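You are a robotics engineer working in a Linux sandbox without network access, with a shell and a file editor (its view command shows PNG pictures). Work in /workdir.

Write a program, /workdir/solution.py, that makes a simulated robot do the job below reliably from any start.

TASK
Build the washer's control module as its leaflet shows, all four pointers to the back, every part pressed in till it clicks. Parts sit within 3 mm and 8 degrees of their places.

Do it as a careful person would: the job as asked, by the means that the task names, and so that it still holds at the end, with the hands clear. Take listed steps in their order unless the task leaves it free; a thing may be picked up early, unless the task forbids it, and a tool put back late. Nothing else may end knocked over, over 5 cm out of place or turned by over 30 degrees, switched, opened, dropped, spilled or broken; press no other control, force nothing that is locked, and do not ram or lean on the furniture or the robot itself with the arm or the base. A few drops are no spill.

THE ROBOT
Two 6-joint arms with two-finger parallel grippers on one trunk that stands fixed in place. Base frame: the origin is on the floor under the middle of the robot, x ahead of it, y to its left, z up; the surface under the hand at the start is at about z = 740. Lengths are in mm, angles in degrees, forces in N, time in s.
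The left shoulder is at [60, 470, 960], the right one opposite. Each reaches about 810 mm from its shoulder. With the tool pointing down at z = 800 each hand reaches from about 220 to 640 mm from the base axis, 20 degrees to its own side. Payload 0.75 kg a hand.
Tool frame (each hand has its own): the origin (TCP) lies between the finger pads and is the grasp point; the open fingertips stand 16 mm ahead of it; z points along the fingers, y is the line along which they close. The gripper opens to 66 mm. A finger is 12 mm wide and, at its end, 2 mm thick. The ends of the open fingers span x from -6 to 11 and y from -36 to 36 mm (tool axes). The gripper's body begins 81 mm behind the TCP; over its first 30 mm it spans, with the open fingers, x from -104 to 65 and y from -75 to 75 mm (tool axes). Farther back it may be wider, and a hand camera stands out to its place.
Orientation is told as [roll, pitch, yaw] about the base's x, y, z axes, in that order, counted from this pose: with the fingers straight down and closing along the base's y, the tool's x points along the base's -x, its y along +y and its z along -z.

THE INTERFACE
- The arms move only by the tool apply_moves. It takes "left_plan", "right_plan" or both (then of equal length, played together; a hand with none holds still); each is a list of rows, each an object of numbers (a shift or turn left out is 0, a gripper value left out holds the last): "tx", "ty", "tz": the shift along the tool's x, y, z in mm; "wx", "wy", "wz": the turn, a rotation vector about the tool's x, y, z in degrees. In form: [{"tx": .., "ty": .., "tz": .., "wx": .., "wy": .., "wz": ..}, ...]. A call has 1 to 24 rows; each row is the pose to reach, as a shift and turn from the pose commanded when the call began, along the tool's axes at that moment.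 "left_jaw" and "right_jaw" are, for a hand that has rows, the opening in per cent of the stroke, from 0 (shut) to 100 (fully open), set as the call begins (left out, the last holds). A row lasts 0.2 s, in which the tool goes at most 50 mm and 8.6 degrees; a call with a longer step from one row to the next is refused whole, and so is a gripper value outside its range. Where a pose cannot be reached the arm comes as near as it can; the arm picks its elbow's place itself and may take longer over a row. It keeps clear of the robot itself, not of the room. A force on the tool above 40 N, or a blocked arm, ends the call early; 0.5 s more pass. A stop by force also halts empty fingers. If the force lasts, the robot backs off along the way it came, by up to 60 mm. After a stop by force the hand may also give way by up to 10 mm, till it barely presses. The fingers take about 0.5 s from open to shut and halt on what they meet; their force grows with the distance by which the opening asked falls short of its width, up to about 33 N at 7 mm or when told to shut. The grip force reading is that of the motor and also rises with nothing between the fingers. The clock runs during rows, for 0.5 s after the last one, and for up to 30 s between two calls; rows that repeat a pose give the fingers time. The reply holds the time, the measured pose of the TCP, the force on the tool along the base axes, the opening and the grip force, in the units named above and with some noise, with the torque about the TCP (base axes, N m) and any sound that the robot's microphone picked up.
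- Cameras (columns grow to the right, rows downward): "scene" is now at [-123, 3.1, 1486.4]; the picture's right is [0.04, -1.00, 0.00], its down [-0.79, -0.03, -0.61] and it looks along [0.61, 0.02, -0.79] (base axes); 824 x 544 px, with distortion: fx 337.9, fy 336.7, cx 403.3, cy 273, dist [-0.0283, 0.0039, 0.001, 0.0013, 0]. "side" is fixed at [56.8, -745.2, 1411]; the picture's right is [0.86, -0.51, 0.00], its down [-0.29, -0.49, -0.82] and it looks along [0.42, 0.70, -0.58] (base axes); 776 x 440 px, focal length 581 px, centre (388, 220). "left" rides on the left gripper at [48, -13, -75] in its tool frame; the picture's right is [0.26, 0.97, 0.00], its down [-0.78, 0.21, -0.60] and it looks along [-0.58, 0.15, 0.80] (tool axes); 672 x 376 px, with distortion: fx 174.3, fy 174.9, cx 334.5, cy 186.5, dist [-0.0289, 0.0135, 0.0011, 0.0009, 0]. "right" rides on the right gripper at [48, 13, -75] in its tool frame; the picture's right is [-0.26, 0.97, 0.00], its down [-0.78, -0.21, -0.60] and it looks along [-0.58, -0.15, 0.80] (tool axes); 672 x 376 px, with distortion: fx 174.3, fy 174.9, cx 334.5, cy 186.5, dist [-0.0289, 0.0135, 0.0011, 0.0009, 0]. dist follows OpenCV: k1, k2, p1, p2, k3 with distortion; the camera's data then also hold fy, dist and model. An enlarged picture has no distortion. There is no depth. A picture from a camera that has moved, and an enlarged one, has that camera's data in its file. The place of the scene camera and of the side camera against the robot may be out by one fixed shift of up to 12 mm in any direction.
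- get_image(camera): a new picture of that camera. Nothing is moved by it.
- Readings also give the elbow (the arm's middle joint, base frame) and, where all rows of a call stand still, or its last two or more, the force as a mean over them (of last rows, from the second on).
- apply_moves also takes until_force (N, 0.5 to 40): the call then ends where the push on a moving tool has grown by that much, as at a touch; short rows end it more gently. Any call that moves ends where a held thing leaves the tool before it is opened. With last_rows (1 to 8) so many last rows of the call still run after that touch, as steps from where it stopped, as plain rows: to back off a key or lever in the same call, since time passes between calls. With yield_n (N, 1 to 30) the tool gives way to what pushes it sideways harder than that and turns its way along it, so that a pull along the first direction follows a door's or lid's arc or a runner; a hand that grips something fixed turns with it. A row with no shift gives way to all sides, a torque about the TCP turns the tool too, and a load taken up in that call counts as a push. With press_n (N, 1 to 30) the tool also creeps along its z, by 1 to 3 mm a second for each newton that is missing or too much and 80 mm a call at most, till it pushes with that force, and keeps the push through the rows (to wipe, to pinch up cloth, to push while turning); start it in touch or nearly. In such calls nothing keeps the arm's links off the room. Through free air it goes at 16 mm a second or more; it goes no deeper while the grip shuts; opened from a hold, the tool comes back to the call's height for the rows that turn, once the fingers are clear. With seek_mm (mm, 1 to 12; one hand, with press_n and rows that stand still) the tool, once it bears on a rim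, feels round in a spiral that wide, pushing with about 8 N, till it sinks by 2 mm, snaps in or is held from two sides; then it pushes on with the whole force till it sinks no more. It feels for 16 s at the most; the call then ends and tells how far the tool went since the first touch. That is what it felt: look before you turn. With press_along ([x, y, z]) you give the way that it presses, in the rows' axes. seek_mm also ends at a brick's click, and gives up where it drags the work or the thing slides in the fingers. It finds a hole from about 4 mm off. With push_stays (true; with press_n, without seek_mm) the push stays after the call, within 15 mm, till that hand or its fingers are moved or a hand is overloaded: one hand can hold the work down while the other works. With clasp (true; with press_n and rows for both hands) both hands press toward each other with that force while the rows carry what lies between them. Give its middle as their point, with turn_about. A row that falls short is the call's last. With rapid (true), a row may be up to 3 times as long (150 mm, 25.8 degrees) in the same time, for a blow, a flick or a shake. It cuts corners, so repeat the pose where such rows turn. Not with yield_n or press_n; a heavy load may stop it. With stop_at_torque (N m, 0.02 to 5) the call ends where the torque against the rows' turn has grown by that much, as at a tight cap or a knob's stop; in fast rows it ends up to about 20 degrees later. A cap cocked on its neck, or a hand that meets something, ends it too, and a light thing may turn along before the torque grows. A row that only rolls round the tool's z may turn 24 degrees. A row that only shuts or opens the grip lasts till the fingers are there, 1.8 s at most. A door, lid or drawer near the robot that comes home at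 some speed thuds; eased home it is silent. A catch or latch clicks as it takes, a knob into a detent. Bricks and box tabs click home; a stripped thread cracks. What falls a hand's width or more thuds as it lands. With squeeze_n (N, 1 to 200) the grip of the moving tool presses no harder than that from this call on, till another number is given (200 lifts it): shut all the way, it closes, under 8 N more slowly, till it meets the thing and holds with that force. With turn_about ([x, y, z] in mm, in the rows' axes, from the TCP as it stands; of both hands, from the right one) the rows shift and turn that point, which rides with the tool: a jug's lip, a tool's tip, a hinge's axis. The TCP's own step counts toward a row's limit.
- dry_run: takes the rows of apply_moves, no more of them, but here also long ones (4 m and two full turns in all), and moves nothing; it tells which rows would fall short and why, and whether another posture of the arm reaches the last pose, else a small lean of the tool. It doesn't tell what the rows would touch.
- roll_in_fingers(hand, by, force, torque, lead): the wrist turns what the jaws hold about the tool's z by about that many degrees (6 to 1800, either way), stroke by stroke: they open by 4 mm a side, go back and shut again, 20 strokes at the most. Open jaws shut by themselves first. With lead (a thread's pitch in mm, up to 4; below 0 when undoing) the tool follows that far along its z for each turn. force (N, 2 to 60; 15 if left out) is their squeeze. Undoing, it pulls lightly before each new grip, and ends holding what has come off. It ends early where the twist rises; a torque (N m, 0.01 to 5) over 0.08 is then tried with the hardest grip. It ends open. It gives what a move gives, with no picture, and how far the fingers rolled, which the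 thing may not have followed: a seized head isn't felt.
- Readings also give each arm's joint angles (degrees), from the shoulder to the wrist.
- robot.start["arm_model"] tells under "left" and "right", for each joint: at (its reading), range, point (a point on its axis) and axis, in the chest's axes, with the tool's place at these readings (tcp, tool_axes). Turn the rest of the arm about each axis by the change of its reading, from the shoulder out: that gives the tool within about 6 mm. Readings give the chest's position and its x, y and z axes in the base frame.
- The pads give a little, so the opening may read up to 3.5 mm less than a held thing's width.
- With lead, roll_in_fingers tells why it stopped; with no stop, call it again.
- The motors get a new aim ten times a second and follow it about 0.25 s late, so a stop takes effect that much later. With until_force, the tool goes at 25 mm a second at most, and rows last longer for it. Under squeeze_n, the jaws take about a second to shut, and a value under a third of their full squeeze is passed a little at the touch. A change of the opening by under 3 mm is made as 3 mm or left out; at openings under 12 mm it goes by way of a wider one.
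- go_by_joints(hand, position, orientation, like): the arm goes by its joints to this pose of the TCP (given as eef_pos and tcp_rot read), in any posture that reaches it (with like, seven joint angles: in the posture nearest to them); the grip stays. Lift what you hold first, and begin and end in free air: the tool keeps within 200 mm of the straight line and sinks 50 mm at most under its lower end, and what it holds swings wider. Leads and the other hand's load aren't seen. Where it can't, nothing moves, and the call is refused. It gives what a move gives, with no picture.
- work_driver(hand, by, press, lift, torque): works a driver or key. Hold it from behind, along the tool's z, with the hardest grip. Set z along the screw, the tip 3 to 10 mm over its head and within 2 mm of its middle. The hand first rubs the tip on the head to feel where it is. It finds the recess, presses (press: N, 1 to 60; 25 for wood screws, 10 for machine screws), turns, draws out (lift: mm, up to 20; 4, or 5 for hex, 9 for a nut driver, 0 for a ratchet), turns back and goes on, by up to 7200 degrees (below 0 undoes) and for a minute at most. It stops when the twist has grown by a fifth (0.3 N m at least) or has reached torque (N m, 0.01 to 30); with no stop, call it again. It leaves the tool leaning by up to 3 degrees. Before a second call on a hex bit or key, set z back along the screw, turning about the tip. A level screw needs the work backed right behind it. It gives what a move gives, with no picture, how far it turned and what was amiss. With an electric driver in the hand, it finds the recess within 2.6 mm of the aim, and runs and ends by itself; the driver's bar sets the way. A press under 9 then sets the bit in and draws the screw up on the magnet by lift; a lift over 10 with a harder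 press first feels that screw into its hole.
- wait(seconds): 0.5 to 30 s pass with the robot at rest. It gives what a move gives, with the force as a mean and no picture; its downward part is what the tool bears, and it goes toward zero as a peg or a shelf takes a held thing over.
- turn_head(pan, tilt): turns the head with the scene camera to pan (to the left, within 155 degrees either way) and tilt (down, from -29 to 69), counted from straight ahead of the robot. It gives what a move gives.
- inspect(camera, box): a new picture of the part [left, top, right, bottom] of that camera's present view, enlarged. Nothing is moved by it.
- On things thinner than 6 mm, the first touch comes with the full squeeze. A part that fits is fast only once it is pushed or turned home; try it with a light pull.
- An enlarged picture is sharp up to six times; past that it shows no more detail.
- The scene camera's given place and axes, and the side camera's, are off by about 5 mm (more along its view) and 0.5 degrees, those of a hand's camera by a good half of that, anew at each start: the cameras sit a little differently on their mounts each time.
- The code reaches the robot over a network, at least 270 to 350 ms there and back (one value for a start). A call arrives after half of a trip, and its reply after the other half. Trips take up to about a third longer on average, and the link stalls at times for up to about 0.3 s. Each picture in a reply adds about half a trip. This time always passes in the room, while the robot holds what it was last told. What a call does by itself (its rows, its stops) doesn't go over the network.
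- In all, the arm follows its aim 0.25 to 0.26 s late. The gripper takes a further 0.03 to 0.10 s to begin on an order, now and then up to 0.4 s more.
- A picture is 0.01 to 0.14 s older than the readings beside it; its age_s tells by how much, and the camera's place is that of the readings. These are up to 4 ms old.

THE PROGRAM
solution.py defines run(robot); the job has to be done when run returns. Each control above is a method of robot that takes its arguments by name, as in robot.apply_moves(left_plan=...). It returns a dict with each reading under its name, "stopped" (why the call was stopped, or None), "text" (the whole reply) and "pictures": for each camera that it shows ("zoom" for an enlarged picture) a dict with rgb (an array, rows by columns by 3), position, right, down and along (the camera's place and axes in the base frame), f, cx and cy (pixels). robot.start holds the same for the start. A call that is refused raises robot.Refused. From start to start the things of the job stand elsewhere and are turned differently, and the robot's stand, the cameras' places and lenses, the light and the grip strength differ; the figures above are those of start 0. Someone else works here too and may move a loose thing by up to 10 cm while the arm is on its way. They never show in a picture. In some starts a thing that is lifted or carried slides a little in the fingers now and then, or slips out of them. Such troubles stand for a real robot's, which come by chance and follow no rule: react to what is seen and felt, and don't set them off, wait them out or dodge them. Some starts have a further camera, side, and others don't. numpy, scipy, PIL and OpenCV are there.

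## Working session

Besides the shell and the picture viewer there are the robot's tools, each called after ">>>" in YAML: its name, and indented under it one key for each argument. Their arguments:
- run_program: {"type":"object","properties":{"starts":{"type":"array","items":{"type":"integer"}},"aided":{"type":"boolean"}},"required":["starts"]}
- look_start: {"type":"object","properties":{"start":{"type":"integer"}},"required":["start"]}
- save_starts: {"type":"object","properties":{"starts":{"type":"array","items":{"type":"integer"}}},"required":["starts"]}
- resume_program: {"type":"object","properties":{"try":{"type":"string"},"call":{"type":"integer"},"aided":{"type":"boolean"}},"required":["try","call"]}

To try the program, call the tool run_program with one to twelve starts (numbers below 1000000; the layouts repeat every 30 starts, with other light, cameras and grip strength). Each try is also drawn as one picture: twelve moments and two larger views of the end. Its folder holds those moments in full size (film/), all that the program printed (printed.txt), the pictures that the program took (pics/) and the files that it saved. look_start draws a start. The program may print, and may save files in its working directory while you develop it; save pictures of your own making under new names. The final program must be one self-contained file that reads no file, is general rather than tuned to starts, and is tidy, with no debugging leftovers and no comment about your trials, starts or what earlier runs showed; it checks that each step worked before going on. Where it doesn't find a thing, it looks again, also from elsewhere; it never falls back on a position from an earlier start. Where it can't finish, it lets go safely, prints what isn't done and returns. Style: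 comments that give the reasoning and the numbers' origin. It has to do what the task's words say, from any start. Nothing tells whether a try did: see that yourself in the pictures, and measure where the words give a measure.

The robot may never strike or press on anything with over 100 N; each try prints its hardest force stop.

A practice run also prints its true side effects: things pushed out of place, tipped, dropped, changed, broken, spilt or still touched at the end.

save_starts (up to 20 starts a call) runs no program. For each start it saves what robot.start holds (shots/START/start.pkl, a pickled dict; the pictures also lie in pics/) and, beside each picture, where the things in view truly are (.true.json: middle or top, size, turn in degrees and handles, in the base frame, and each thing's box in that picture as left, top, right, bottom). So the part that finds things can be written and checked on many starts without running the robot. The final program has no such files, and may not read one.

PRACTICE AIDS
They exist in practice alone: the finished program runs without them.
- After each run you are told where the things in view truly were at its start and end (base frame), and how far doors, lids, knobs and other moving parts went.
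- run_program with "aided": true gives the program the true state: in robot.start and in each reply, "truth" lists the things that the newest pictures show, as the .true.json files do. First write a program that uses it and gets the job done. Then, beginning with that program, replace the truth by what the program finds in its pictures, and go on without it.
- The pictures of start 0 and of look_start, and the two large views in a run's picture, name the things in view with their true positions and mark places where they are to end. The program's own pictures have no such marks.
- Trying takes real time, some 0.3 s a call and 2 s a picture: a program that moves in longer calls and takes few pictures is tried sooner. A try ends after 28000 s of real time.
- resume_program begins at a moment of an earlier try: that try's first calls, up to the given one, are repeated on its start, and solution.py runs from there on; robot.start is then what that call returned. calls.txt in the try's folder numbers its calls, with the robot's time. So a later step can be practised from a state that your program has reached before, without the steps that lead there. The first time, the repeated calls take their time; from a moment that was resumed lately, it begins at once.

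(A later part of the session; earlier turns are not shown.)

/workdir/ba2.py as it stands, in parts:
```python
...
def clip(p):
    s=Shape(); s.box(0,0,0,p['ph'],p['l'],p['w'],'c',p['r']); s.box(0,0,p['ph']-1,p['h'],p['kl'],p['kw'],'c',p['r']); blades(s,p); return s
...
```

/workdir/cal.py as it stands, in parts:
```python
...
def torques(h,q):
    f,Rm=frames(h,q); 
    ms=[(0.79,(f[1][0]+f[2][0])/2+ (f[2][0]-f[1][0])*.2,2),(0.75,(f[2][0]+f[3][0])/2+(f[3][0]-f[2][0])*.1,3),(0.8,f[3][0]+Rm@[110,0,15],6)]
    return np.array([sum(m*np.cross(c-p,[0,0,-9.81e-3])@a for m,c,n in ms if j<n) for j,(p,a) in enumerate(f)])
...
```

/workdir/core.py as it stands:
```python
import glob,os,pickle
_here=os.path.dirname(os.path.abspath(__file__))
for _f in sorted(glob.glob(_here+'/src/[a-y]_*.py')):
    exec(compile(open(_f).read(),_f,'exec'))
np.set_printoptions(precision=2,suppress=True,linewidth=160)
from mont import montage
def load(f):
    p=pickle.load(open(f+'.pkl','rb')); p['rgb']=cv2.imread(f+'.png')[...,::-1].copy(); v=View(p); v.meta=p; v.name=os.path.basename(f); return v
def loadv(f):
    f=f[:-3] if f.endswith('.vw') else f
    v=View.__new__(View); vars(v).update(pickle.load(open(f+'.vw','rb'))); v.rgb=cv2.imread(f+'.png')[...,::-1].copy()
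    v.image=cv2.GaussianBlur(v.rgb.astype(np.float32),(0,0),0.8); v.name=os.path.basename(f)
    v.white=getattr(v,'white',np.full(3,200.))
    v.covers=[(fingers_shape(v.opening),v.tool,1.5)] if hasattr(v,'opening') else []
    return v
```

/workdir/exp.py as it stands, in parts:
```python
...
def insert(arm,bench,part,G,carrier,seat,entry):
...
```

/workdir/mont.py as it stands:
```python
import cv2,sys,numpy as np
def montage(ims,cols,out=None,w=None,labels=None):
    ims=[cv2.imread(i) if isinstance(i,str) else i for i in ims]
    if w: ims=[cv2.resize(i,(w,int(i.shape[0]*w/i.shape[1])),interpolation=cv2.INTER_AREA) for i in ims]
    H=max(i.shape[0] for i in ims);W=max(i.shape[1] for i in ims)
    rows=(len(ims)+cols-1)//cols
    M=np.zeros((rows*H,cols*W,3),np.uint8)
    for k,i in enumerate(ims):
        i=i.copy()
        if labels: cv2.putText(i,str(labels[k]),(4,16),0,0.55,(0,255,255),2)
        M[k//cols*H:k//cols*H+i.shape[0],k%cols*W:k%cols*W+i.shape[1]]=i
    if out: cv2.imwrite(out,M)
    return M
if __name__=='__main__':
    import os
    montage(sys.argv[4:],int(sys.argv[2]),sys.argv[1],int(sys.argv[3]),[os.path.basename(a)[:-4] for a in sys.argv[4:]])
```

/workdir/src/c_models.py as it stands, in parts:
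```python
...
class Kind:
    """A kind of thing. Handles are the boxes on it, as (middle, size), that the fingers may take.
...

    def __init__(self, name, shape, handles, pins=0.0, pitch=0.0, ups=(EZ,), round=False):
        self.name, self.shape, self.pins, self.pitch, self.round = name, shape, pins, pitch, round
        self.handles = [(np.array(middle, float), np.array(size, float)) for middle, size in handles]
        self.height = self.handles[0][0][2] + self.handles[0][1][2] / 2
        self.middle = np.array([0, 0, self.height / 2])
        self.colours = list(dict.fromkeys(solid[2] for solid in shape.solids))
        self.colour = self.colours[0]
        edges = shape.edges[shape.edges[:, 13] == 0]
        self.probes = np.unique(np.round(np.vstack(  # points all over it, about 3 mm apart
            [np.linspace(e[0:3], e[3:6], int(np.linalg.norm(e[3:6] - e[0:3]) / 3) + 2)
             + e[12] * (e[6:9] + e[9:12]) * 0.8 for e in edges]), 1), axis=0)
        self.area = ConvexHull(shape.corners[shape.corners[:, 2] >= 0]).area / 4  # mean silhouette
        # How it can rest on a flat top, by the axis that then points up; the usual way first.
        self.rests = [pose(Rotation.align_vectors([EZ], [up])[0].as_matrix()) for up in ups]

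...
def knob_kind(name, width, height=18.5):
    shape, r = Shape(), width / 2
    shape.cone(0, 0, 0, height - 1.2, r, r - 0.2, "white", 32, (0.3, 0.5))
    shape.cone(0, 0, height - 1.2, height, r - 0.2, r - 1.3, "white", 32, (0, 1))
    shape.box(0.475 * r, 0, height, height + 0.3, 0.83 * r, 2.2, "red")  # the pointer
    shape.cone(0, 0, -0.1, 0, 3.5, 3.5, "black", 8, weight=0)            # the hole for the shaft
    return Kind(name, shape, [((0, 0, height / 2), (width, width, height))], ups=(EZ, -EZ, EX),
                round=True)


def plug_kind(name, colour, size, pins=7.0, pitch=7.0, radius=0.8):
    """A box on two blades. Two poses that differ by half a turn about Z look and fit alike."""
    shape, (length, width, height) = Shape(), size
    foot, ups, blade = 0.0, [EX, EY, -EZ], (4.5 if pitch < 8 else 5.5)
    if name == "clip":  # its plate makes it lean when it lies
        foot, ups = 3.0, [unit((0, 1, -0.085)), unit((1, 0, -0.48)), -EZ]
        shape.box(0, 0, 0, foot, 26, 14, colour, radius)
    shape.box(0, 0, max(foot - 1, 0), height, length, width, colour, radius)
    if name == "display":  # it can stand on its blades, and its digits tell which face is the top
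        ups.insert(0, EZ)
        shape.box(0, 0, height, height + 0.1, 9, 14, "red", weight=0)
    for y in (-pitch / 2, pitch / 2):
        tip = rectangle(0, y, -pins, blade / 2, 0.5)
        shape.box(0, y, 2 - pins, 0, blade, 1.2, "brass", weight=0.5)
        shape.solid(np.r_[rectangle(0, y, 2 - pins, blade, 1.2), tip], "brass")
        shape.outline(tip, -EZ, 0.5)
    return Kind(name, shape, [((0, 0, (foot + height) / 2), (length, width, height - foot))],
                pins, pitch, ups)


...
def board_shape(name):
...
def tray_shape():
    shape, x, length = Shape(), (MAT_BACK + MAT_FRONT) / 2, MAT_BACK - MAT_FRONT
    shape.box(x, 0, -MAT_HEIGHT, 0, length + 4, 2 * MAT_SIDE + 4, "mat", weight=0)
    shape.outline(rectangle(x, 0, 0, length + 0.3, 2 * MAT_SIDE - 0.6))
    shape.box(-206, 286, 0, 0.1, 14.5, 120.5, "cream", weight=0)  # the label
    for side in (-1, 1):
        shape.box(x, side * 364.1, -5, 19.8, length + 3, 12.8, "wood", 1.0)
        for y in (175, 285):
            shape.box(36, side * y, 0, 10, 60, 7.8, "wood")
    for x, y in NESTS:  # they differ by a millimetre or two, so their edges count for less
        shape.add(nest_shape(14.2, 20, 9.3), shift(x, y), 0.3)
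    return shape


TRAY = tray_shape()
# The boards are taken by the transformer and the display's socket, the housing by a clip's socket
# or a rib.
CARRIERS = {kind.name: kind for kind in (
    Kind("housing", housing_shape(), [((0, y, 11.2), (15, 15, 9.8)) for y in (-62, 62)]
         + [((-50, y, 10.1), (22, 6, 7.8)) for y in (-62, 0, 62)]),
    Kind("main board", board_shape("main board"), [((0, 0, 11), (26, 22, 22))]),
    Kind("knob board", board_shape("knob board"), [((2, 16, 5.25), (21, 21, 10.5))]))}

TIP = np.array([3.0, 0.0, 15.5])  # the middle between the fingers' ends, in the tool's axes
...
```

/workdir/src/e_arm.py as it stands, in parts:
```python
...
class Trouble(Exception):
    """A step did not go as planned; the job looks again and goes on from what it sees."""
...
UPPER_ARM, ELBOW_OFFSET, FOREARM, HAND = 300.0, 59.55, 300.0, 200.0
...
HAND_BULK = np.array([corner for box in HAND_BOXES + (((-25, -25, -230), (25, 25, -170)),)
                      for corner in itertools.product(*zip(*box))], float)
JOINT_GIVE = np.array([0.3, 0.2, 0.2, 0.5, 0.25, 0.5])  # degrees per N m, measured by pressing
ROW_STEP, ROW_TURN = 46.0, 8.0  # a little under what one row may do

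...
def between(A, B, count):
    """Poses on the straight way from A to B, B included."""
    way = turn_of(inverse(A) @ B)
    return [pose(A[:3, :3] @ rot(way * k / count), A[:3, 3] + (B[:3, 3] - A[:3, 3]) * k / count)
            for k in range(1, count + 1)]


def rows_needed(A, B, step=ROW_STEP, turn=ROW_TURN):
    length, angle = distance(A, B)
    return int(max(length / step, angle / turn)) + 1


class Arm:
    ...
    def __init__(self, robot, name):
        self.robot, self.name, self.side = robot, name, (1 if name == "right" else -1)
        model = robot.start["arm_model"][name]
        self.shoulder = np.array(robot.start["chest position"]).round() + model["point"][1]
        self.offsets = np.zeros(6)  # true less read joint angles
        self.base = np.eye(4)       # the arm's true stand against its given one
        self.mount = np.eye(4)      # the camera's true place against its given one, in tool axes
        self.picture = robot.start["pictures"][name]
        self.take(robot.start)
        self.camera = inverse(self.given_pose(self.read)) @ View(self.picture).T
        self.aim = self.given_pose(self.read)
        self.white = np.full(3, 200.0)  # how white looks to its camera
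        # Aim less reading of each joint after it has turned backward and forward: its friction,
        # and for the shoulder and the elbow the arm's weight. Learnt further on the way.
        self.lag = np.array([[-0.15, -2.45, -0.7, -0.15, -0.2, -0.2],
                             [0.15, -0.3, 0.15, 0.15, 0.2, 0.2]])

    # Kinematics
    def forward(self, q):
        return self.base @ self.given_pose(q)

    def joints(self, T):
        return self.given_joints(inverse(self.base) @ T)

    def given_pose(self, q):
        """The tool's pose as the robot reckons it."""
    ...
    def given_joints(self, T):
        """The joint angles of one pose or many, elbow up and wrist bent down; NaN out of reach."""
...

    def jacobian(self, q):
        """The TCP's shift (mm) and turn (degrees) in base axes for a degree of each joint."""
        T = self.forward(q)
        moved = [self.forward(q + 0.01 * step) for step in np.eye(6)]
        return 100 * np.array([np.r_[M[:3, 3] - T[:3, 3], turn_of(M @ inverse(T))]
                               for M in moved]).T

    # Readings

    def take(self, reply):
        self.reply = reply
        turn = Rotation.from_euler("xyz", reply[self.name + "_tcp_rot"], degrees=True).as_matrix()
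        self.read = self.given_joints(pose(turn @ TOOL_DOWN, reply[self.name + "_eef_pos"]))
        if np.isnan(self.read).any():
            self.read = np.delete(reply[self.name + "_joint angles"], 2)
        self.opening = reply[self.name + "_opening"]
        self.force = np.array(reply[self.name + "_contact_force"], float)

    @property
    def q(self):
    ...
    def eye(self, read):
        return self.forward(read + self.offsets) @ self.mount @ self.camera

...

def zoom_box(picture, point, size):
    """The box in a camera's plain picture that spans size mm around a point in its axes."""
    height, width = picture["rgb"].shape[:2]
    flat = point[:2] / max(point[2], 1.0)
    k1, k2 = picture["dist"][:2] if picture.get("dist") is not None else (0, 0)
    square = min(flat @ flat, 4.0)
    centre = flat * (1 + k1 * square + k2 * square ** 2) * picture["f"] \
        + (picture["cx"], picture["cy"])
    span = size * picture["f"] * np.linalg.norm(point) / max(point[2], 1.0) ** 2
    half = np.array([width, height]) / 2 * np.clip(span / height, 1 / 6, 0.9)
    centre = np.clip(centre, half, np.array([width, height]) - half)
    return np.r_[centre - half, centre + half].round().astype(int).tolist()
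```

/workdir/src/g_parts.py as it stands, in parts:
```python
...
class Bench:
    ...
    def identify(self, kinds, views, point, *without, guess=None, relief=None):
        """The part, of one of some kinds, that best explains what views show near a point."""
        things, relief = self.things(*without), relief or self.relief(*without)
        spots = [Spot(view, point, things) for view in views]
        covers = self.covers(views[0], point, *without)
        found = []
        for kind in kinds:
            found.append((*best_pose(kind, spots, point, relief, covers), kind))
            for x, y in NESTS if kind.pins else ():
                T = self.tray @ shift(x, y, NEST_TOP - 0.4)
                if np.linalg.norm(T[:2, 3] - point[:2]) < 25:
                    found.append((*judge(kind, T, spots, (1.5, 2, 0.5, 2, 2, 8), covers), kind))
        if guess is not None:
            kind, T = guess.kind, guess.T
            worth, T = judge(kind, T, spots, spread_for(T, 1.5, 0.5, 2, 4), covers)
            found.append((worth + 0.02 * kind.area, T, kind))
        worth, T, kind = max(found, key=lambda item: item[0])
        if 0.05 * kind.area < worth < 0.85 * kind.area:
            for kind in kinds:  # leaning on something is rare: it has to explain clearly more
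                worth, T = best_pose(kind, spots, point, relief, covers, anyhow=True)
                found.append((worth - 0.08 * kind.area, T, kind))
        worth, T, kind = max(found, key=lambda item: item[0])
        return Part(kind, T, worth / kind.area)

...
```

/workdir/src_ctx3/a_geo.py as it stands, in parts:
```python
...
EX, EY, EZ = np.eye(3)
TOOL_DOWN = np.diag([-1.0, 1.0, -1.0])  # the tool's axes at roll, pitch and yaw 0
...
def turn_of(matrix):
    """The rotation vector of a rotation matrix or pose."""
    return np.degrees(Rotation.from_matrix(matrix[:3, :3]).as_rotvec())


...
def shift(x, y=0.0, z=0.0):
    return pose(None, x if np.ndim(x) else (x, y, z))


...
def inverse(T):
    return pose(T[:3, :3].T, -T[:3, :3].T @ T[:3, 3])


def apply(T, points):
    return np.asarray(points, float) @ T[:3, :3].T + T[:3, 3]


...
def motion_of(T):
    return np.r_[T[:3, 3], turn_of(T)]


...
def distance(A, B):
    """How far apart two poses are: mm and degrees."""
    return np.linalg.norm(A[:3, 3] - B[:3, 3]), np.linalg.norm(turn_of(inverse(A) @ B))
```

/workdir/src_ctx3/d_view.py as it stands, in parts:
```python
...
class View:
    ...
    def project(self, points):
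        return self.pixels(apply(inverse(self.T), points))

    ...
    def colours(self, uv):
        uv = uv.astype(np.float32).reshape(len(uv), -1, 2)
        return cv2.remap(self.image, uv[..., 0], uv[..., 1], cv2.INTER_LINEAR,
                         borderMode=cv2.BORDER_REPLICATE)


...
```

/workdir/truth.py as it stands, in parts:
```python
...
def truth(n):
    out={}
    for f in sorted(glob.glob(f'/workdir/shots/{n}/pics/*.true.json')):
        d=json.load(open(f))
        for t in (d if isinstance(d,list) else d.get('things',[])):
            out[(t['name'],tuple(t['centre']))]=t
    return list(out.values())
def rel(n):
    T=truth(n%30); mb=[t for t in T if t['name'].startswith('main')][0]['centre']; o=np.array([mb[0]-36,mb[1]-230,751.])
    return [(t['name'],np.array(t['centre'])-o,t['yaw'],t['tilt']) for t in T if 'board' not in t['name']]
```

```bash
cd /workdir && for s in 0 90; do echo == $s; grep -v settle runs/016_start$s/log.txt | tail -n +7 | cut -c1-400 | head -32; done; cat exp4.py | head -50 | cut -c1-250; cat exp3c.py | sed -n 18,60p | cut -c1-250
```

```text
== 0
held2 0.99 [-2.09 -0.68 -0.18 -2.65  3.21  0.74] open 18.5
carrier 0.96 [-0.44 -0.25  0.44 -0.08 -0.08  0.02]
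above True [ 0.31 -0.16 10.93  0.04 -0.21  0.37]
26 down 7 [0.26 0.64 7.49] F [ 0. -1.  3.]
27 down 5 [-1.09  0.67  6.93] F [ 0. -0.  4.]
clock: 65.7
left_eef_pos: [547.1, 239.2, 795.9]
left_tcp_rot: [6.0, 40.9, -174.4]
left_contact_force: [-3.0, 1.4, 10.2]
left_mean force: [0.06, 0.1, 10.1]
left_moment: [0.1, -0.13, 0.18]
left_opening: 18.5
left_grasp_force: 32.7
left_joint angles: [32.1, 35.1, 0.0, 103.5, -79.0, 18.7, -72.5]
left_elbow: [247.0, 352.0, 1171.0]
right_eef_pos: [332.5, -540.5, 1000.1]
right_tcp_rot: [0.1, 1.1, -15.0]
right_contact_force: [0.8, -0.1, -1.2]
right_mean force: [1.07, -0.28, -0.27]
right_moment: [0.03, 0.02, -0.04]
right_opening: 66.1
right_grasp_force: 0.1
right_joint angles: [-14.6, -12.6, 0.0, 115.3, 0.1, 78.4, 0.3]
right_elbow: [52.9, -468.1, 1266.1]
left joints allow a turn about the tool's z of: [100.0, -250.0]
the left tool went since the first touch: [0.6, -2.2, -3.8]
chest position: [-0.2, 0.0, 960.1]
chest axes: [[1.0, 0.0, 0.0002], [0.0, 1.0, 0.0], [-0.0002, 0.0, 1.0]]
head pan, tilt: [0.1, 50.0]
[-2.45  3.08  1.75  0.17  0.76 -1.16]
== 90
plan display right 0.4 lean 5 5 tip [0.  0.  3.5] 28.0
hover 0.96 [ 0.3  -0.61 -0.49  0.21 -1.64 -0.49]
at True False [-0.74 -0.89 -2.51]
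65 shut F [-4. -5.  1.]
held 1.0 [-1.6  -0.44  1.02 -0.23  3.88 -0.  ] open 26.9
held2 1.0 [ 0.03  0.08 -1.5  -0.27  0.03  0.22] open 26.9
carrier 0.92 [ 0.08 -0.07 -0.28  0.09  0.1  -0.08]
above True [-0.19  0.29 11.44 -0.1   0.31  0.06]
78 down 7 [-0.34 -0.39  7.56] F [1. 1. 4.]
79 down 5 [0.6  0.03 7.13] F [ 1.  1. 15.]
clock: 229.6
left_eef_pos: [342.2, 535.1, 1015.7]
left_tcp_rot: [-3.1, -1.9, 17.3]
left_contact_force: [-0.2, 0.2, 0.3]
left_mean force: [0.19, -0.04, -0.05]
left_moment: [-0.01, 0.02, 0.0]
left_opening: 66.1
left_grasp_force: 0.1
left_joint angles: [-15.0, -13.7, 0.0, 113.4, 3.0, 78.4, 1.6]
left_elbow: [47.0, 466.9, 1265.9]
right_eef_pos: [557.3, -238.9, 794.2]
right_tcp_rot: [-4.2, 10.6, 178.3]
right_contact_force: [6.9, 1.5, 12.2]
right_mean force: [-0.19, -0.2, 10.46]
right_moment: [-0.1, 0.04, -0.01]
right_opening: 26.9
right_grasp_force: 32.6
right_joint angles: [25.3, 43.1, 0.0, 76.5, -1.4, 49.0, -152.6]
right_elbow: [284.9, -363.9, 1138.0]
right joints allow a turn about the tool's z of: [320.0, -20.0]
the right tool went since the first touch: [2.3, 2.7, -5.0]
chest position: [-0.0, 0.0, 960.2]
def run(robot):
    robot=Tap(robot); rng=np.random.default_rng(start_number()); log=[]
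    arm=Arm(robot,'left' if start_number()%2 else 'right'); n=arm.name
    def rec(tag,extra):
        r=arm.reply; log.append(dict(tag=tag,t=r['clock'],read=arm.read.copy(),aim=arm.given_joints(arm.aim),F=np.array(r.get(n+'_mean force',r[n+'_contact_force'])),M=np.array(r[n+'_moment']),J=arm.jacobian(arm.read),q=r[n+'_joint angles'],extra=ext
    def rand():
        while 1:
            P=tool_pose((rng.uniform(300,680),-arm.side*rng.uniform(-30,400),rng.uniform(850,880)),arm.side*rng.uniform(-30,90),rng.uniform(0,45),rng.choice([0,180,90,-90]))
            if arm.strain(P)<2 and arm.strain(shift(0,0,40)@P)<3 and apply(P,hand_points(66))[:,2].min()>830: return P
    arm.jump(rand())
    for k in range(22):
        P=rand(); arm.travel(shift(0,0,25)@P,880)
        for d in (np.r_[rng.normal(size=2)*3,-25],rng.normal(size=3)*8,rng.normal(size=3)*4):
            q0=arm.read.copy(); path=arm.line(shift(d)@arm.T,15); a=arm.aims_for(path); arm.play(a+a[-1:]*2); rec('move',path[-1]-q0)
        frac=rng.uniform(-1,1,6); play=(arm.lag[1]-arm.lag[0])/2
        a=arm.given_pose(arm.read+arm.lag.mean(0)+frac*play); arm.play([a]*3); rec('set',frac); arm.take(robot.wait(seconds=5)); rec('wait',frac)
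    pickle.dump(log,open('log.pkl','wb'))
    arm.take(robot.wait(seconds=.5)); arm.aim=arm.given_pose(arm.read+arm.lag.mean(0))
    arm.glide(shift(0,0,60)@arm.T,15); arm.jump(arm.given_pose(arm.read))
    bench=Bench(tray); board=bench.carriers['main board']; kind=KINDS['blue relay']; seat=shift(6,30,10.5)
    top=apply(board.T@seat,(0,0,23)); az=heading(top-arm.shoulder)
    lean=next(l for l in range(0,45,2) if arm.strain(tool_pose(top,az,l,90))<.5); print('lean',lean)
    def look(label):
        view=arm.look(top,130)
        board.T,share,_=search(view,board.kind.shape,board.T,40,(8,8,1,1,1,4),[(kind.shape,board.T@seat@shift(0,0,3),2.)]); print('board',share,motion_of(inverse(tray)@board.T))
        view=arm.look(top,60)
        T,share,_=max([fit([view],kind.shape,board.T@seat@shift(0,0,z),(1,1,2,3,4,2),bench.covers(view,top)) for z in(0,3,6)],key=lambda r:r[1]); print(label,share,motion_of(inverse(board.T@seat)@T)); shot(view,label,(kind.shape,T),(board.kind.shape,
        print([ (t['name'],t['centre'],t['yaw'],t['tilt']) for t in robot.truth if 'relay' in t['name'] and t['centre'][2]>770 or 'main' in t['name']])
        return T
    def rock(anchor,F,d):
        J=arm.jacobian(anchor+arm.offsets); torque=J[:3].T@-EZ*180/np.pi/1000
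        dq=np.linalg.solve(J,np.r_[d,0,0,0,0])
        lag=arm.lag.mean(0)+(arm.lag[1]-arm.lag[0])/2*np.clip(dq/.06,-1,1); lag[1]=arm.lag[1,1]
        return arm.given_pose(anchor+dq+lag+JOINT_GIVE*torque*F)
    arm.travel(tool_pose(top+(0,0,25),az,lean,90),bench.level+85,jaw=60)
    T=look('before'); top=apply(T,(0,0,20)); P=tool_pose(top,az,lean,90) if MODE=='rock' else tool_pose(top,0,0,0)
    arm.glide(shift(0,0,8)@P,jaw=0 if MODE=='rock' else 12/.66); arm.settle(shift(0,0,7)@P,TIP,(1,1,2),3); arm.glide(shift(0,0,1)@P,2)
    anchor=arm.read.copy(); print(motion_of(inverse(P)@arm.T),arm.opening)
    steps=[(F,(0,0)) for F in (6,12,16,20,24,28)]+[(28,np.array(d)*a) for a in(2,4,6) for d in((1,0),(-1,0),(0,1),(0,-1))]
    for F,d in steps:
        try: h=arm.play([rock(anchor,F,d)]*3)
        except Trouble as e: print(e); h=arm.reply['text']; break
        tell(arm,'poke %d %s %s'%(F,d,apply(arm.T,TIP)-top))
        if 'snap' in h: break
    print(h[-600:])
    press2(arm,[10,0],anchor); arm.glide(shift(0,0,25)@P,8,jaw=60); look('after')
_run=run
def run(robot):
    import contextlib
    with open('log.txt','w',buffering=1) as f, contextlib.redirect_stdout(f): _run(robot)
```

```bash
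cd /workdir && cp -r src src_ctx5 && python - <<'E'
import re
p='src/c_models.py'; s=open(p).read()
s=s.replace('''    def __init__(self, name, shape, handles, pins=0.0, pitch=0.0, ups=(EZ,), round=False):
        self.name, self.shape, self.pins, self.pitch, self.round = name, shape, pins, pitch, round
''','''    def __init__(self, name, shape, handles, entry, pins=0.0, pitch=0.0, ups=(EZ,), round=False):
        self.name, self.shape, self.pins, self.pitch, self.round = name, shape, pins, pitch, round
        self.entry = entry  # how far above its seat it begins to engage
''')
s=s.replace('''    return Kind(name, shape, [((0, 0, height / 2), (width, width, height))], ups=(EZ, -EZ, EX),
                round=True)''','''    return Kind(name, shape, [((0, 0, height / 2), (width, width, height))], 14.3,
                ups=(EZ, -EZ, EX), round=True)''')
s=s.replace('''                pins, pitch, ups)''','''                pins, pins, pitch, ups)''')
s=s.replace('''NESTS = [(-58.8, y) for y in (315, 260, 205, 150)] \\
    + [(-114.0, side * y) for side in (1, -1) for y in (315, 260, 205, 150)]
''','''# The nests in which plugs can stand: x, y, and the pitch of the blades that they are made for.
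NESTS = [(-58.8, y, 10) for y in (315, 260, 205, 150)] \\
    + [(-114.0, y, 12 if y == 260 else 7) for y in (315, 260, 205, 150, -150, -205, -260, -315)]
''')
s=s.replace("    for x, y in NESTS:  # they differ","    for x, y, _ in NESTS:  # they differ")
s=s.replace('''# The boards are taken by the transformer and the display's socket, the housing by a clip's socket
# or a rib.''','''# The boards are taken by the transformer or a socket, the housing by a clip's socket or a rib.''')
s=s.replace('''         + [((-50, y, 10.1), (22, 6, 7.8)) for y in (-62, 0, 62)]),
    Kind("main board", board_shape("main board"), [((0, 0, 11), (26, 22, 22))]),
    Kind("knob board", board_shape("knob board"), [((2, 16, 5.25), (21, 21, 10.5))]))}''','''         + [((-50, y, 10.1), (22, 6, 7.8)) for y in (-62, 0, 62)], 0.0),
    Kind("main board", board_shape("main board"), [((0, 0, 11), (26, 22, 22))], 8.6),
    Kind("knob board", board_shape("knob board"), [((2, 16, 5.25), (21, 21, 10.5))]
         + [((-14, y, 4.75), (14.1, 14.1, 9.5)) for y in (-16, -44)], 8.6))}''')
open(p,'w').write(s)
p='src/g_parts.py'; s=open(p).read()
s=s.replace("for x, y in NESTS if kind.pins","for x, y, _ in NESTS if kind.pins")
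open(p,'w').write(s)

p='src/e_arm.py'; s=open(p).read()
s=s.replace('''        # Aim less reading of each joint after it has turned backward and forward: its friction,
        # and for the shoulder and the elbow the arm's weight. Learnt further on the way.
        self.lag = np.array([[-0.15, -2.45, -0.7, -0.15, -0.2, -0.2],
                             [0.15, -0.3, 0.15, 0.15, 0.2, 0.2]])
''','''        self.learnt = np.zeros((2, 6))  # what the lag is out by, turning backward and forward
        self.load = 0.0                 # the weight in the fingers, in N
        self.limit = np.inf             # the x that the hand's body stays before as it travels
''')
s=s.replace('''        self.picture = robot.start["pictures"][name]
        self.take(robot.start)''','''        self.picture = robot.start["pictures"][name]
        self.clicks = 0             # how often something was heard to snap in
        self.take(robot.start)''')
s=s.replace('''    # Readings

    def take(self, reply):
        self.reply = reply
''','''    def torques(self, q):
        """Each joint's torque, in N m, that pushes the TCP down with 1 N."""
        return -self.jacobian(q)[2] * 180 / np.pi / 1000

    def lag(self, q, way):
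        """Aim less reading of joints that turn backward (-1) or forward (1), or rest easy (0).

        Weight bends the joints, and friction gives each a play in which it sticks. For the shoulder
        both grow with the wrist's reach. The figures are fitted to aims and readings in free air."""
        lean, bend = np.radians(q[1:3])
        reach = (ELBOW_OFFSET * np.cos(lean) + UPPER_ARM * np.sin(lean)
                 + FOREARM * np.sin(lean + bend)) / 1000
        middle = self.learnt.mean(0) + (0, -0.3 - 2.2 * reach, -0.45, 0, 0.1, 0)
        play = (self.learnt[1] - self.learnt[0]) / 2 \\
            + (0.15, 0.4 + 1.5 * reach, 0.48, 0.13, 0.27, 0.13)
        sag = JOINT_GIVE * self.torques(q) * self.load if self.load else 0
        return middle + play * way - sag

    def aim_at(self, q, way=0.0):
        return self.given_pose(q - self.offsets + self.lag(q, way))

    # Readings

    def take(self, reply):
        self.reply = reply
        self.clicks += "snap" in reply.get("text", "")
''')
a=s.index("    # Moves\n"); b=s.index("def zoom_box")
s=s[:a]+'''    # Moves

    def play(self, aims, opening=None):
        """Sends aimed poses as rows, in as few calls as may be. The opening is in mm."""
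        if np.isnan(aims).any():
            raise Trouble(f"the {self.name} arm's way leads out of its reach")
        rows = []
        for before, aim in zip([self.aim, *aims], aims):
            rows += between(before, aim, rows_needed(before, aim))
        while rows:
            back = inverse(self.aim)
            count = next((k for k, row in enumerate(rows[:24]) if
                          k and np.linalg.norm(turn_of(back @ row)) > 160), min(len(rows), 24))
            plan = {self.name + "_plan": [
                dict(zip(("tx", "ty", "tz", "wx", "wy", "wz"), motion_of(back @ row).tolist()))
                for row in rows[:count]]}
            if opening is not None:
                plan[self.name + "_jaw"] = float(np.clip(100 * opening / STROKE, 0, 100))
            self.take(self.robot.apply_moves(**plan))
            self.aim, rows = rows[count - 1], rows[count:]
            if self.reply["stopped"]:
                self.aim = self.aim_at(self.q)
                raise Trouble(f"the {self.name} arm was stopped: {self.reply['stopped']}")

    def follow(self, path, opening=None, learn=True):
        """Goes through a list of joint angles, and learns from where the arm comes to rest.

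        The slack is taken up first, so that all joints start together. At the end the aim returns
        to the middle of the play: otherwise the joints would creep on."""
        steps = np.diff([self.q, *path], axis=0)
        ways = (steps / 0.06).clip(-1, 1)
        aims = [self.aim_at(q, way) for q, way in zip([self.q, *path], [ways[0], *ways])]
        self.play(aims + aims[-1:] * 2 + [self.aim_at(path[-1])], opening)
        print("      follow", len(aims), (self.forward(path[-1]) - self.T)[:3, 3], path[-1] - self.q, ways[-1])  # DEV
        if distance(self.forward(path[-1]), self.T)[0] > 20:
            raise Trouble(f"the {self.name} arm fell short")
        if learn and not self.load:
            miss = (path[-1] - self.q).clip(-0.5, 0.5)
            self.learnt += 0.1 * miss * [steps[-1] < -0.3, steps[-1] > 0.3]

    def line(self, start, end, step=40.0):
        """The joint angles along the straight way between two poses."""
        return list(self.joints(np.array(between(start, end, rows_needed(start, end, step, 7.0)))))

    def glide(self, T, step=40.0, opening=None, learn=True):
        self.follow(self.line(self.T, T, step), opening, learn)

    def settle(self, T, point=TIP, tolerance=(0.7, 0.7, 0.9), tries=6):
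        """Corrects until a point that rides with the tool is where the pose T has it.

        Each move errs by some tenths of a millimetre, so this may take a few."""
        extra = np.zeros(6)
        for attempt in range(tries + 1):
            miss = apply(T, point) - apply(self.T, point)
            print("      settle", miss, round(distance(T, self.T)[1], 2))  # DEV
            close = np.linalg.norm(miss / tolerance) < 1 and distance(T, self.T)[1] < 1.0
            if close or attempt == tries:
                return close
            # Keep the small turn that the tool has: then fewer joints have to reverse.
            turned = self.T if distance(T, self.T)[1] < 0.6 else T
            goal = self.joints(shift(apply(T, point) - apply(turned, point)) @ turned)
            way = ((goal - self.q) / 0.06).clip(-1, 1)
            self.play([self.aim_at(goal + extra, way)] * 3 + [self.aim_at(goal + extra)])
            extra = 0.7 * extra + 0.3 * (goal - self.q).clip(-0.4, 0.4)

    def cleared(self, T, height):
        """A pose raised until the whole hand is above a height, and drawn back from the limit."""
        bulk = apply(T, np.r_[HAND_BULK, [TIP]])
        return shift(min(self.limit - bulk[:-8, 0].max(), 0) * (bulk[:, 2].min() > height - 1), 0,
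                     max(height - bulk[:, 2].min(), 0)) @ T

    def travel(self, T, height, opening=None):
        """Goes up until the hand is above a height, over to a pose, and down to it."""
        here = self.T
        start, end = self.cleared(here, height), self.cleared(T, height)
        first, last = self.joints(start), self.joints(end)
        if np.isnan(first + last).any():
            raise Trouble(f"the {self.name} arm cannot rise far enough")
        path = self.line(here, start) if distance(here, start)[0] > 1 else []
        # Between the two, the joints turn evenly and the hand is raised where that makes it dip.
        count = max(rows_needed(start, end, 38.0, 7.0), int(np.abs(last - first).max() / 9) + 1)
        for k in range(1, count + 1):
            q = first + (last - first) * k / count
            raised = self.joints(self.cleared(self.cleared(self.forward(q), height), height))
            path.append(raised if np.abs(raised - q).max() < 30 else q)
        if distance(end, T)[0] > 1:
            path += self.line(end, T, 25.0)
        self.follow(path, opening)

    def jump(self, T):
        """Goes to a pose in free air by the robot's own means, which makes the aim known again."""
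        angles = Rotation.from_matrix(T[:3, :3] @ TOOL_DOWN).as_euler("xyz", degrees=True)
        self.take(self.robot.go_by_joints(hand=self.name, position=T[:3, 3].tolist(),
                                          orientation=angles.tolist(),
                                          like=np.insert(self.given_joints(T), 2, 0).tolist()))
        self.aim = T

    def pushing(self, q, force, aside=(0.0, 0.0)):
        """The aim that pushes down with a force from the joint angles q, or from beside them.

        The joints give like springs, so each is aimed ahead by what its share of the force needs.
        Aiming the tool straight down instead would push sideways nearly as hard. Only the shoulder
        has to overcome its friction; the other joints stay in the middle of their play."""
        step = np.linalg.solve(self.jacobian(q), np.r_[aside, 0, 0, 0, 0])
        way = (step / 0.06).clip(-1, 1)
        way[1] = 1
        return self.aim_at(q + step + JOINT_GIVE * self.torques(q) * force, way)

    def arc(self):
        """How the fingertips move, for each mm that they sink, if only the shoulder turns."""
        swing = self.jacobian(self.q)[:, 1]
        way = swing[:3] + np.cross(np.radians(swing[3:]), self.T[:3, :3] @ TIP)
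        return way / -way[2], 1 / -way[2]

    def dip(self, depth):
        """Sinks by the shoulder alone. The other joints stay stuck, so that none of them errs."""
        alone = np.eye(6)[1]
        q, turn = self.q, alone * depth * self.arc()[1]
        self.play([self.aim_at(q + turn * share, alone) for share in (0, 0.5, 1, 1, 1)])

    def relax(self, opening=None, rows=2):
        """Rests where it is, pushing on nothing, and sets the opening meanwhile."""
        self.play([self.aim_at(self.q)] * rows, opening)


'''+s[b:].rstrip()+"\n"
s=s.replace("ROW_STEP, ROW_TURN = 46.0, 8.0","STROKE = 66.0\nROW_STEP, ROW_TURN = 46.0, 8.0")
s=s.replace('''        bulk = apply(T, np.r_[HAND_BULK, [TIP]])
        return shift(min(self.limit - bulk[:-8, 0].max(), 0) * (bulk[:, 2].min() > height - 1), 0,
                     max(height - bulk[:, 2].min(), 0)) @ T
''','''        bulk = apply(T, HAND_BULK)
        lowest = min(bulk[:, 2].min(), apply(T, TIP)[2])
        return shift(min(self.limit - bulk[:, 0].max(), 0), 0, max(height - lowest, 0)) @ T
''')
s=s.replace("self.joints(self.cleared(self.cleared(self.forward(q), height), height))","self.joints(self.cleared(self.forward(q), height))")
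open(p,'w').write(s)
E
cat tmp/det.py; python - <<'E'
import sys; sys.path.insert(0,'/workdir')
from truth import *
for n in range(20):
    T=truth(n); mb=[t for t in T if t['name'].startswith('main')][0]['centre']
    print(n,int(mb[0]-36),int(mb[1]-230),'; '.join('%s %s y%d t%d'%(a.split()[-1] if 'relay' not in a else a,b.astype(int).tolist(),c,d) for a,b,c,d in rel(n) if b[0]>85 or abs(b[1])>345 or b[0]<-215 or (d>12 and abs(d-92)>8) or b[2]>12))
E
```

```text
import sys,time; sys.path.insert(0,'/workdir')
from core import *; from truth import *
SC=[(0,'runs/010_start0/scene')]+[(n,f'runs/013_start{n}/scene') for n in(1,3,4,5,6,7,8)]
NM={'nylon clip':'clip','jumper plug':'jumper','plug-in fuse':'fuse','display module':'display','cycle dial':'dial','option knob':'knob'}
if __name__=='__main__':
  crops=[];labels=[]
  for n,f in SC:
    if len(sys.argv)>1 and str(n) not in sys.argv[1:]: continue
    v=loadv(f); tray=v.tray; t0=time.time(); v.white=white_of([v],tray)
    b=Bench(tray); b.discover(v); TR=rel(n)
    print(n,'missing',dict(b.missing()),'%.1f s'%(time.time()-t0),' '.join('%.2f'%p.worth for p in b.parts))
    for p in b.parts:
        kind,T=p.kind,p.T
        c=apply(inverse(tray)@T,(0,0,(kind.height-kind.pins)/2)); tilt=angle_between(T[:3,2],EZ)
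        tr=min(TR,key=lambda t:np.linalg.norm(t[1]-c)); known=kind.name not in('blue key','yellow key')
        bad=known and (np.linalg.norm(tr[1]-c)>1.6 or abs(tilt-tr[3])>5 or NM.get(tr[0],tr[0])!=kind.name or kind.round and abs(wrap(heading(T[:3,0])-tr[2]))>6)
        if bad: print('  %-12s %.2f'%(kind.name,p.worth),c.round(0),'%3.0f %3.0f'%(tilt,heading(T[:3,0])),'|',tr[0],(c-tr[1]).round(1),tr[3],tr[2])
        if bad or p.worth<.7 or not known and abs(tilt-90)>3:
            im=draw(v.facing(p.middle,50,.25),kind.shape,T); crops.append(im); labels.append('%d %s %.2f'%(n,kind.name[:7],p.worth))
  montage(crops,8,'tmp/o.png',200,labels)
0 520 -30 black relay [119, 262, -1] y-58 t61; key [114, -130, -3] y-82 t53
1 620 70 blue relay [-91, 390, -3] y168 t90
2 520 70 
3 520 170 black relay [116, 247, -1] y-91 t61; fuse [-114, 259, 14] y100 t0
4 520 -30 fuse [-73, 384, -6] y66 t90
5 620 120 
6 520 70 clip [140, -198, -4] y-61 t94; black relay [99, 67, 8] y-112 t90; key [94, -269, 6] y-158 t90
7 570 -30 module [115, 196, 3] y110 t90
8 520 70 module [93, 310, 10] y-6 t0
9 520 20 
10 520 -80 blue relay [-97, 199, 10] y86 t101; module [134, 168, 3] y41 t90
11 520 20 blue relay [102, 288, 8] y-102 t90; knob [91, -274, 9] y-73 t0
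12 570 70 module [116, 136, -1] y93 t90
13 520 70 clip [120, -152, 0] y0 t117; knob [112, 146, -2] y-40 t0
14 520 70 black relay [113, 47, 2] y-135 t74; black relay [125, 225, -3] y-45 t90; plug [121, 313, -4] y-20 t90; fuse [-33, 348, 5] y-74 t90; knob [96, -165, 9] y-85 t0
15 520 70 blue relay [94, 220, 8] y-29 t90; knob [94, -236, 9] y-151 t0
16 520 -30 fuse [93, 89, 5] y152 t90
17 520 70 
18 520 70 clip [92, -289, 7] y-124 t94; black relay [147, 271, -3] y-170 t90; blue relay [117, 43, -1] y-5 t90; fuse [99, 248, 5] y-25 t90; module [132, 187, -1] y67 t90
19 520 70 black relay [128, 32, 3] y106 t180; blue relay [125, 294, -1] y151 t90
```

```bash
cd /workdir && ls runs/*/scene.png; python - <<'E'
import sys; sys.path.insert(0,'tmp')
from core import *
rows=[]
for f in ['runs/019_start0/scene','runs/013_start1/scene','runs/013_start3/scene','runs/013_start4/scene','runs/019_start9/scene','runs/019_start14/scene']:
    v=loadv(f); tiles=[]
    for x,y,_ in NESTS:
        g=np.stack(np.meshgrid(np.arange(15,-15,-.25),np.arange(15,-15,-.25),indexing='ij'),-1)+(x,y)
        uv=v.project(apply(v.tray,np.dstack([g,np.full(g.shape[:2],9.3)])))
        tiles.append(v.colours(uv)[...,::-1])
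    rows.append(np.hstack(tiles))
cv2.imwrite('tmp/o.png',np.vstack(rows).astype(np.uint8))
E
```

```text
runs/009_start0/scene.png
runs/009_start1/scene.png
runs/010_start0/scene.png
runs/013_start1/scene.png
runs/013_start3/scene.png
runs/013_start4/scene.png
runs/013_start5/scene.png
runs/013_start6/scene.png
runs/013_start7/scene.png
runs/013_start8/scene.png
runs/014_start0/scene.png
runs/014_start4/scene.png
runs/015_start0/scene.png
runs/015_start12/scene.png
runs/015_start3/scene.png
runs/015_start6/scene.png
runs/016_start0/scene.png
runs/016_start30/scene.png
runs/016_start60/scene.png
runs/016_start90/scene.png
runs/019_start0/scene.png
runs/019_start11/scene.png
runs/019_start14/scene.png
runs/019_start6/scene.png
runs/019_start9/scene.png
```

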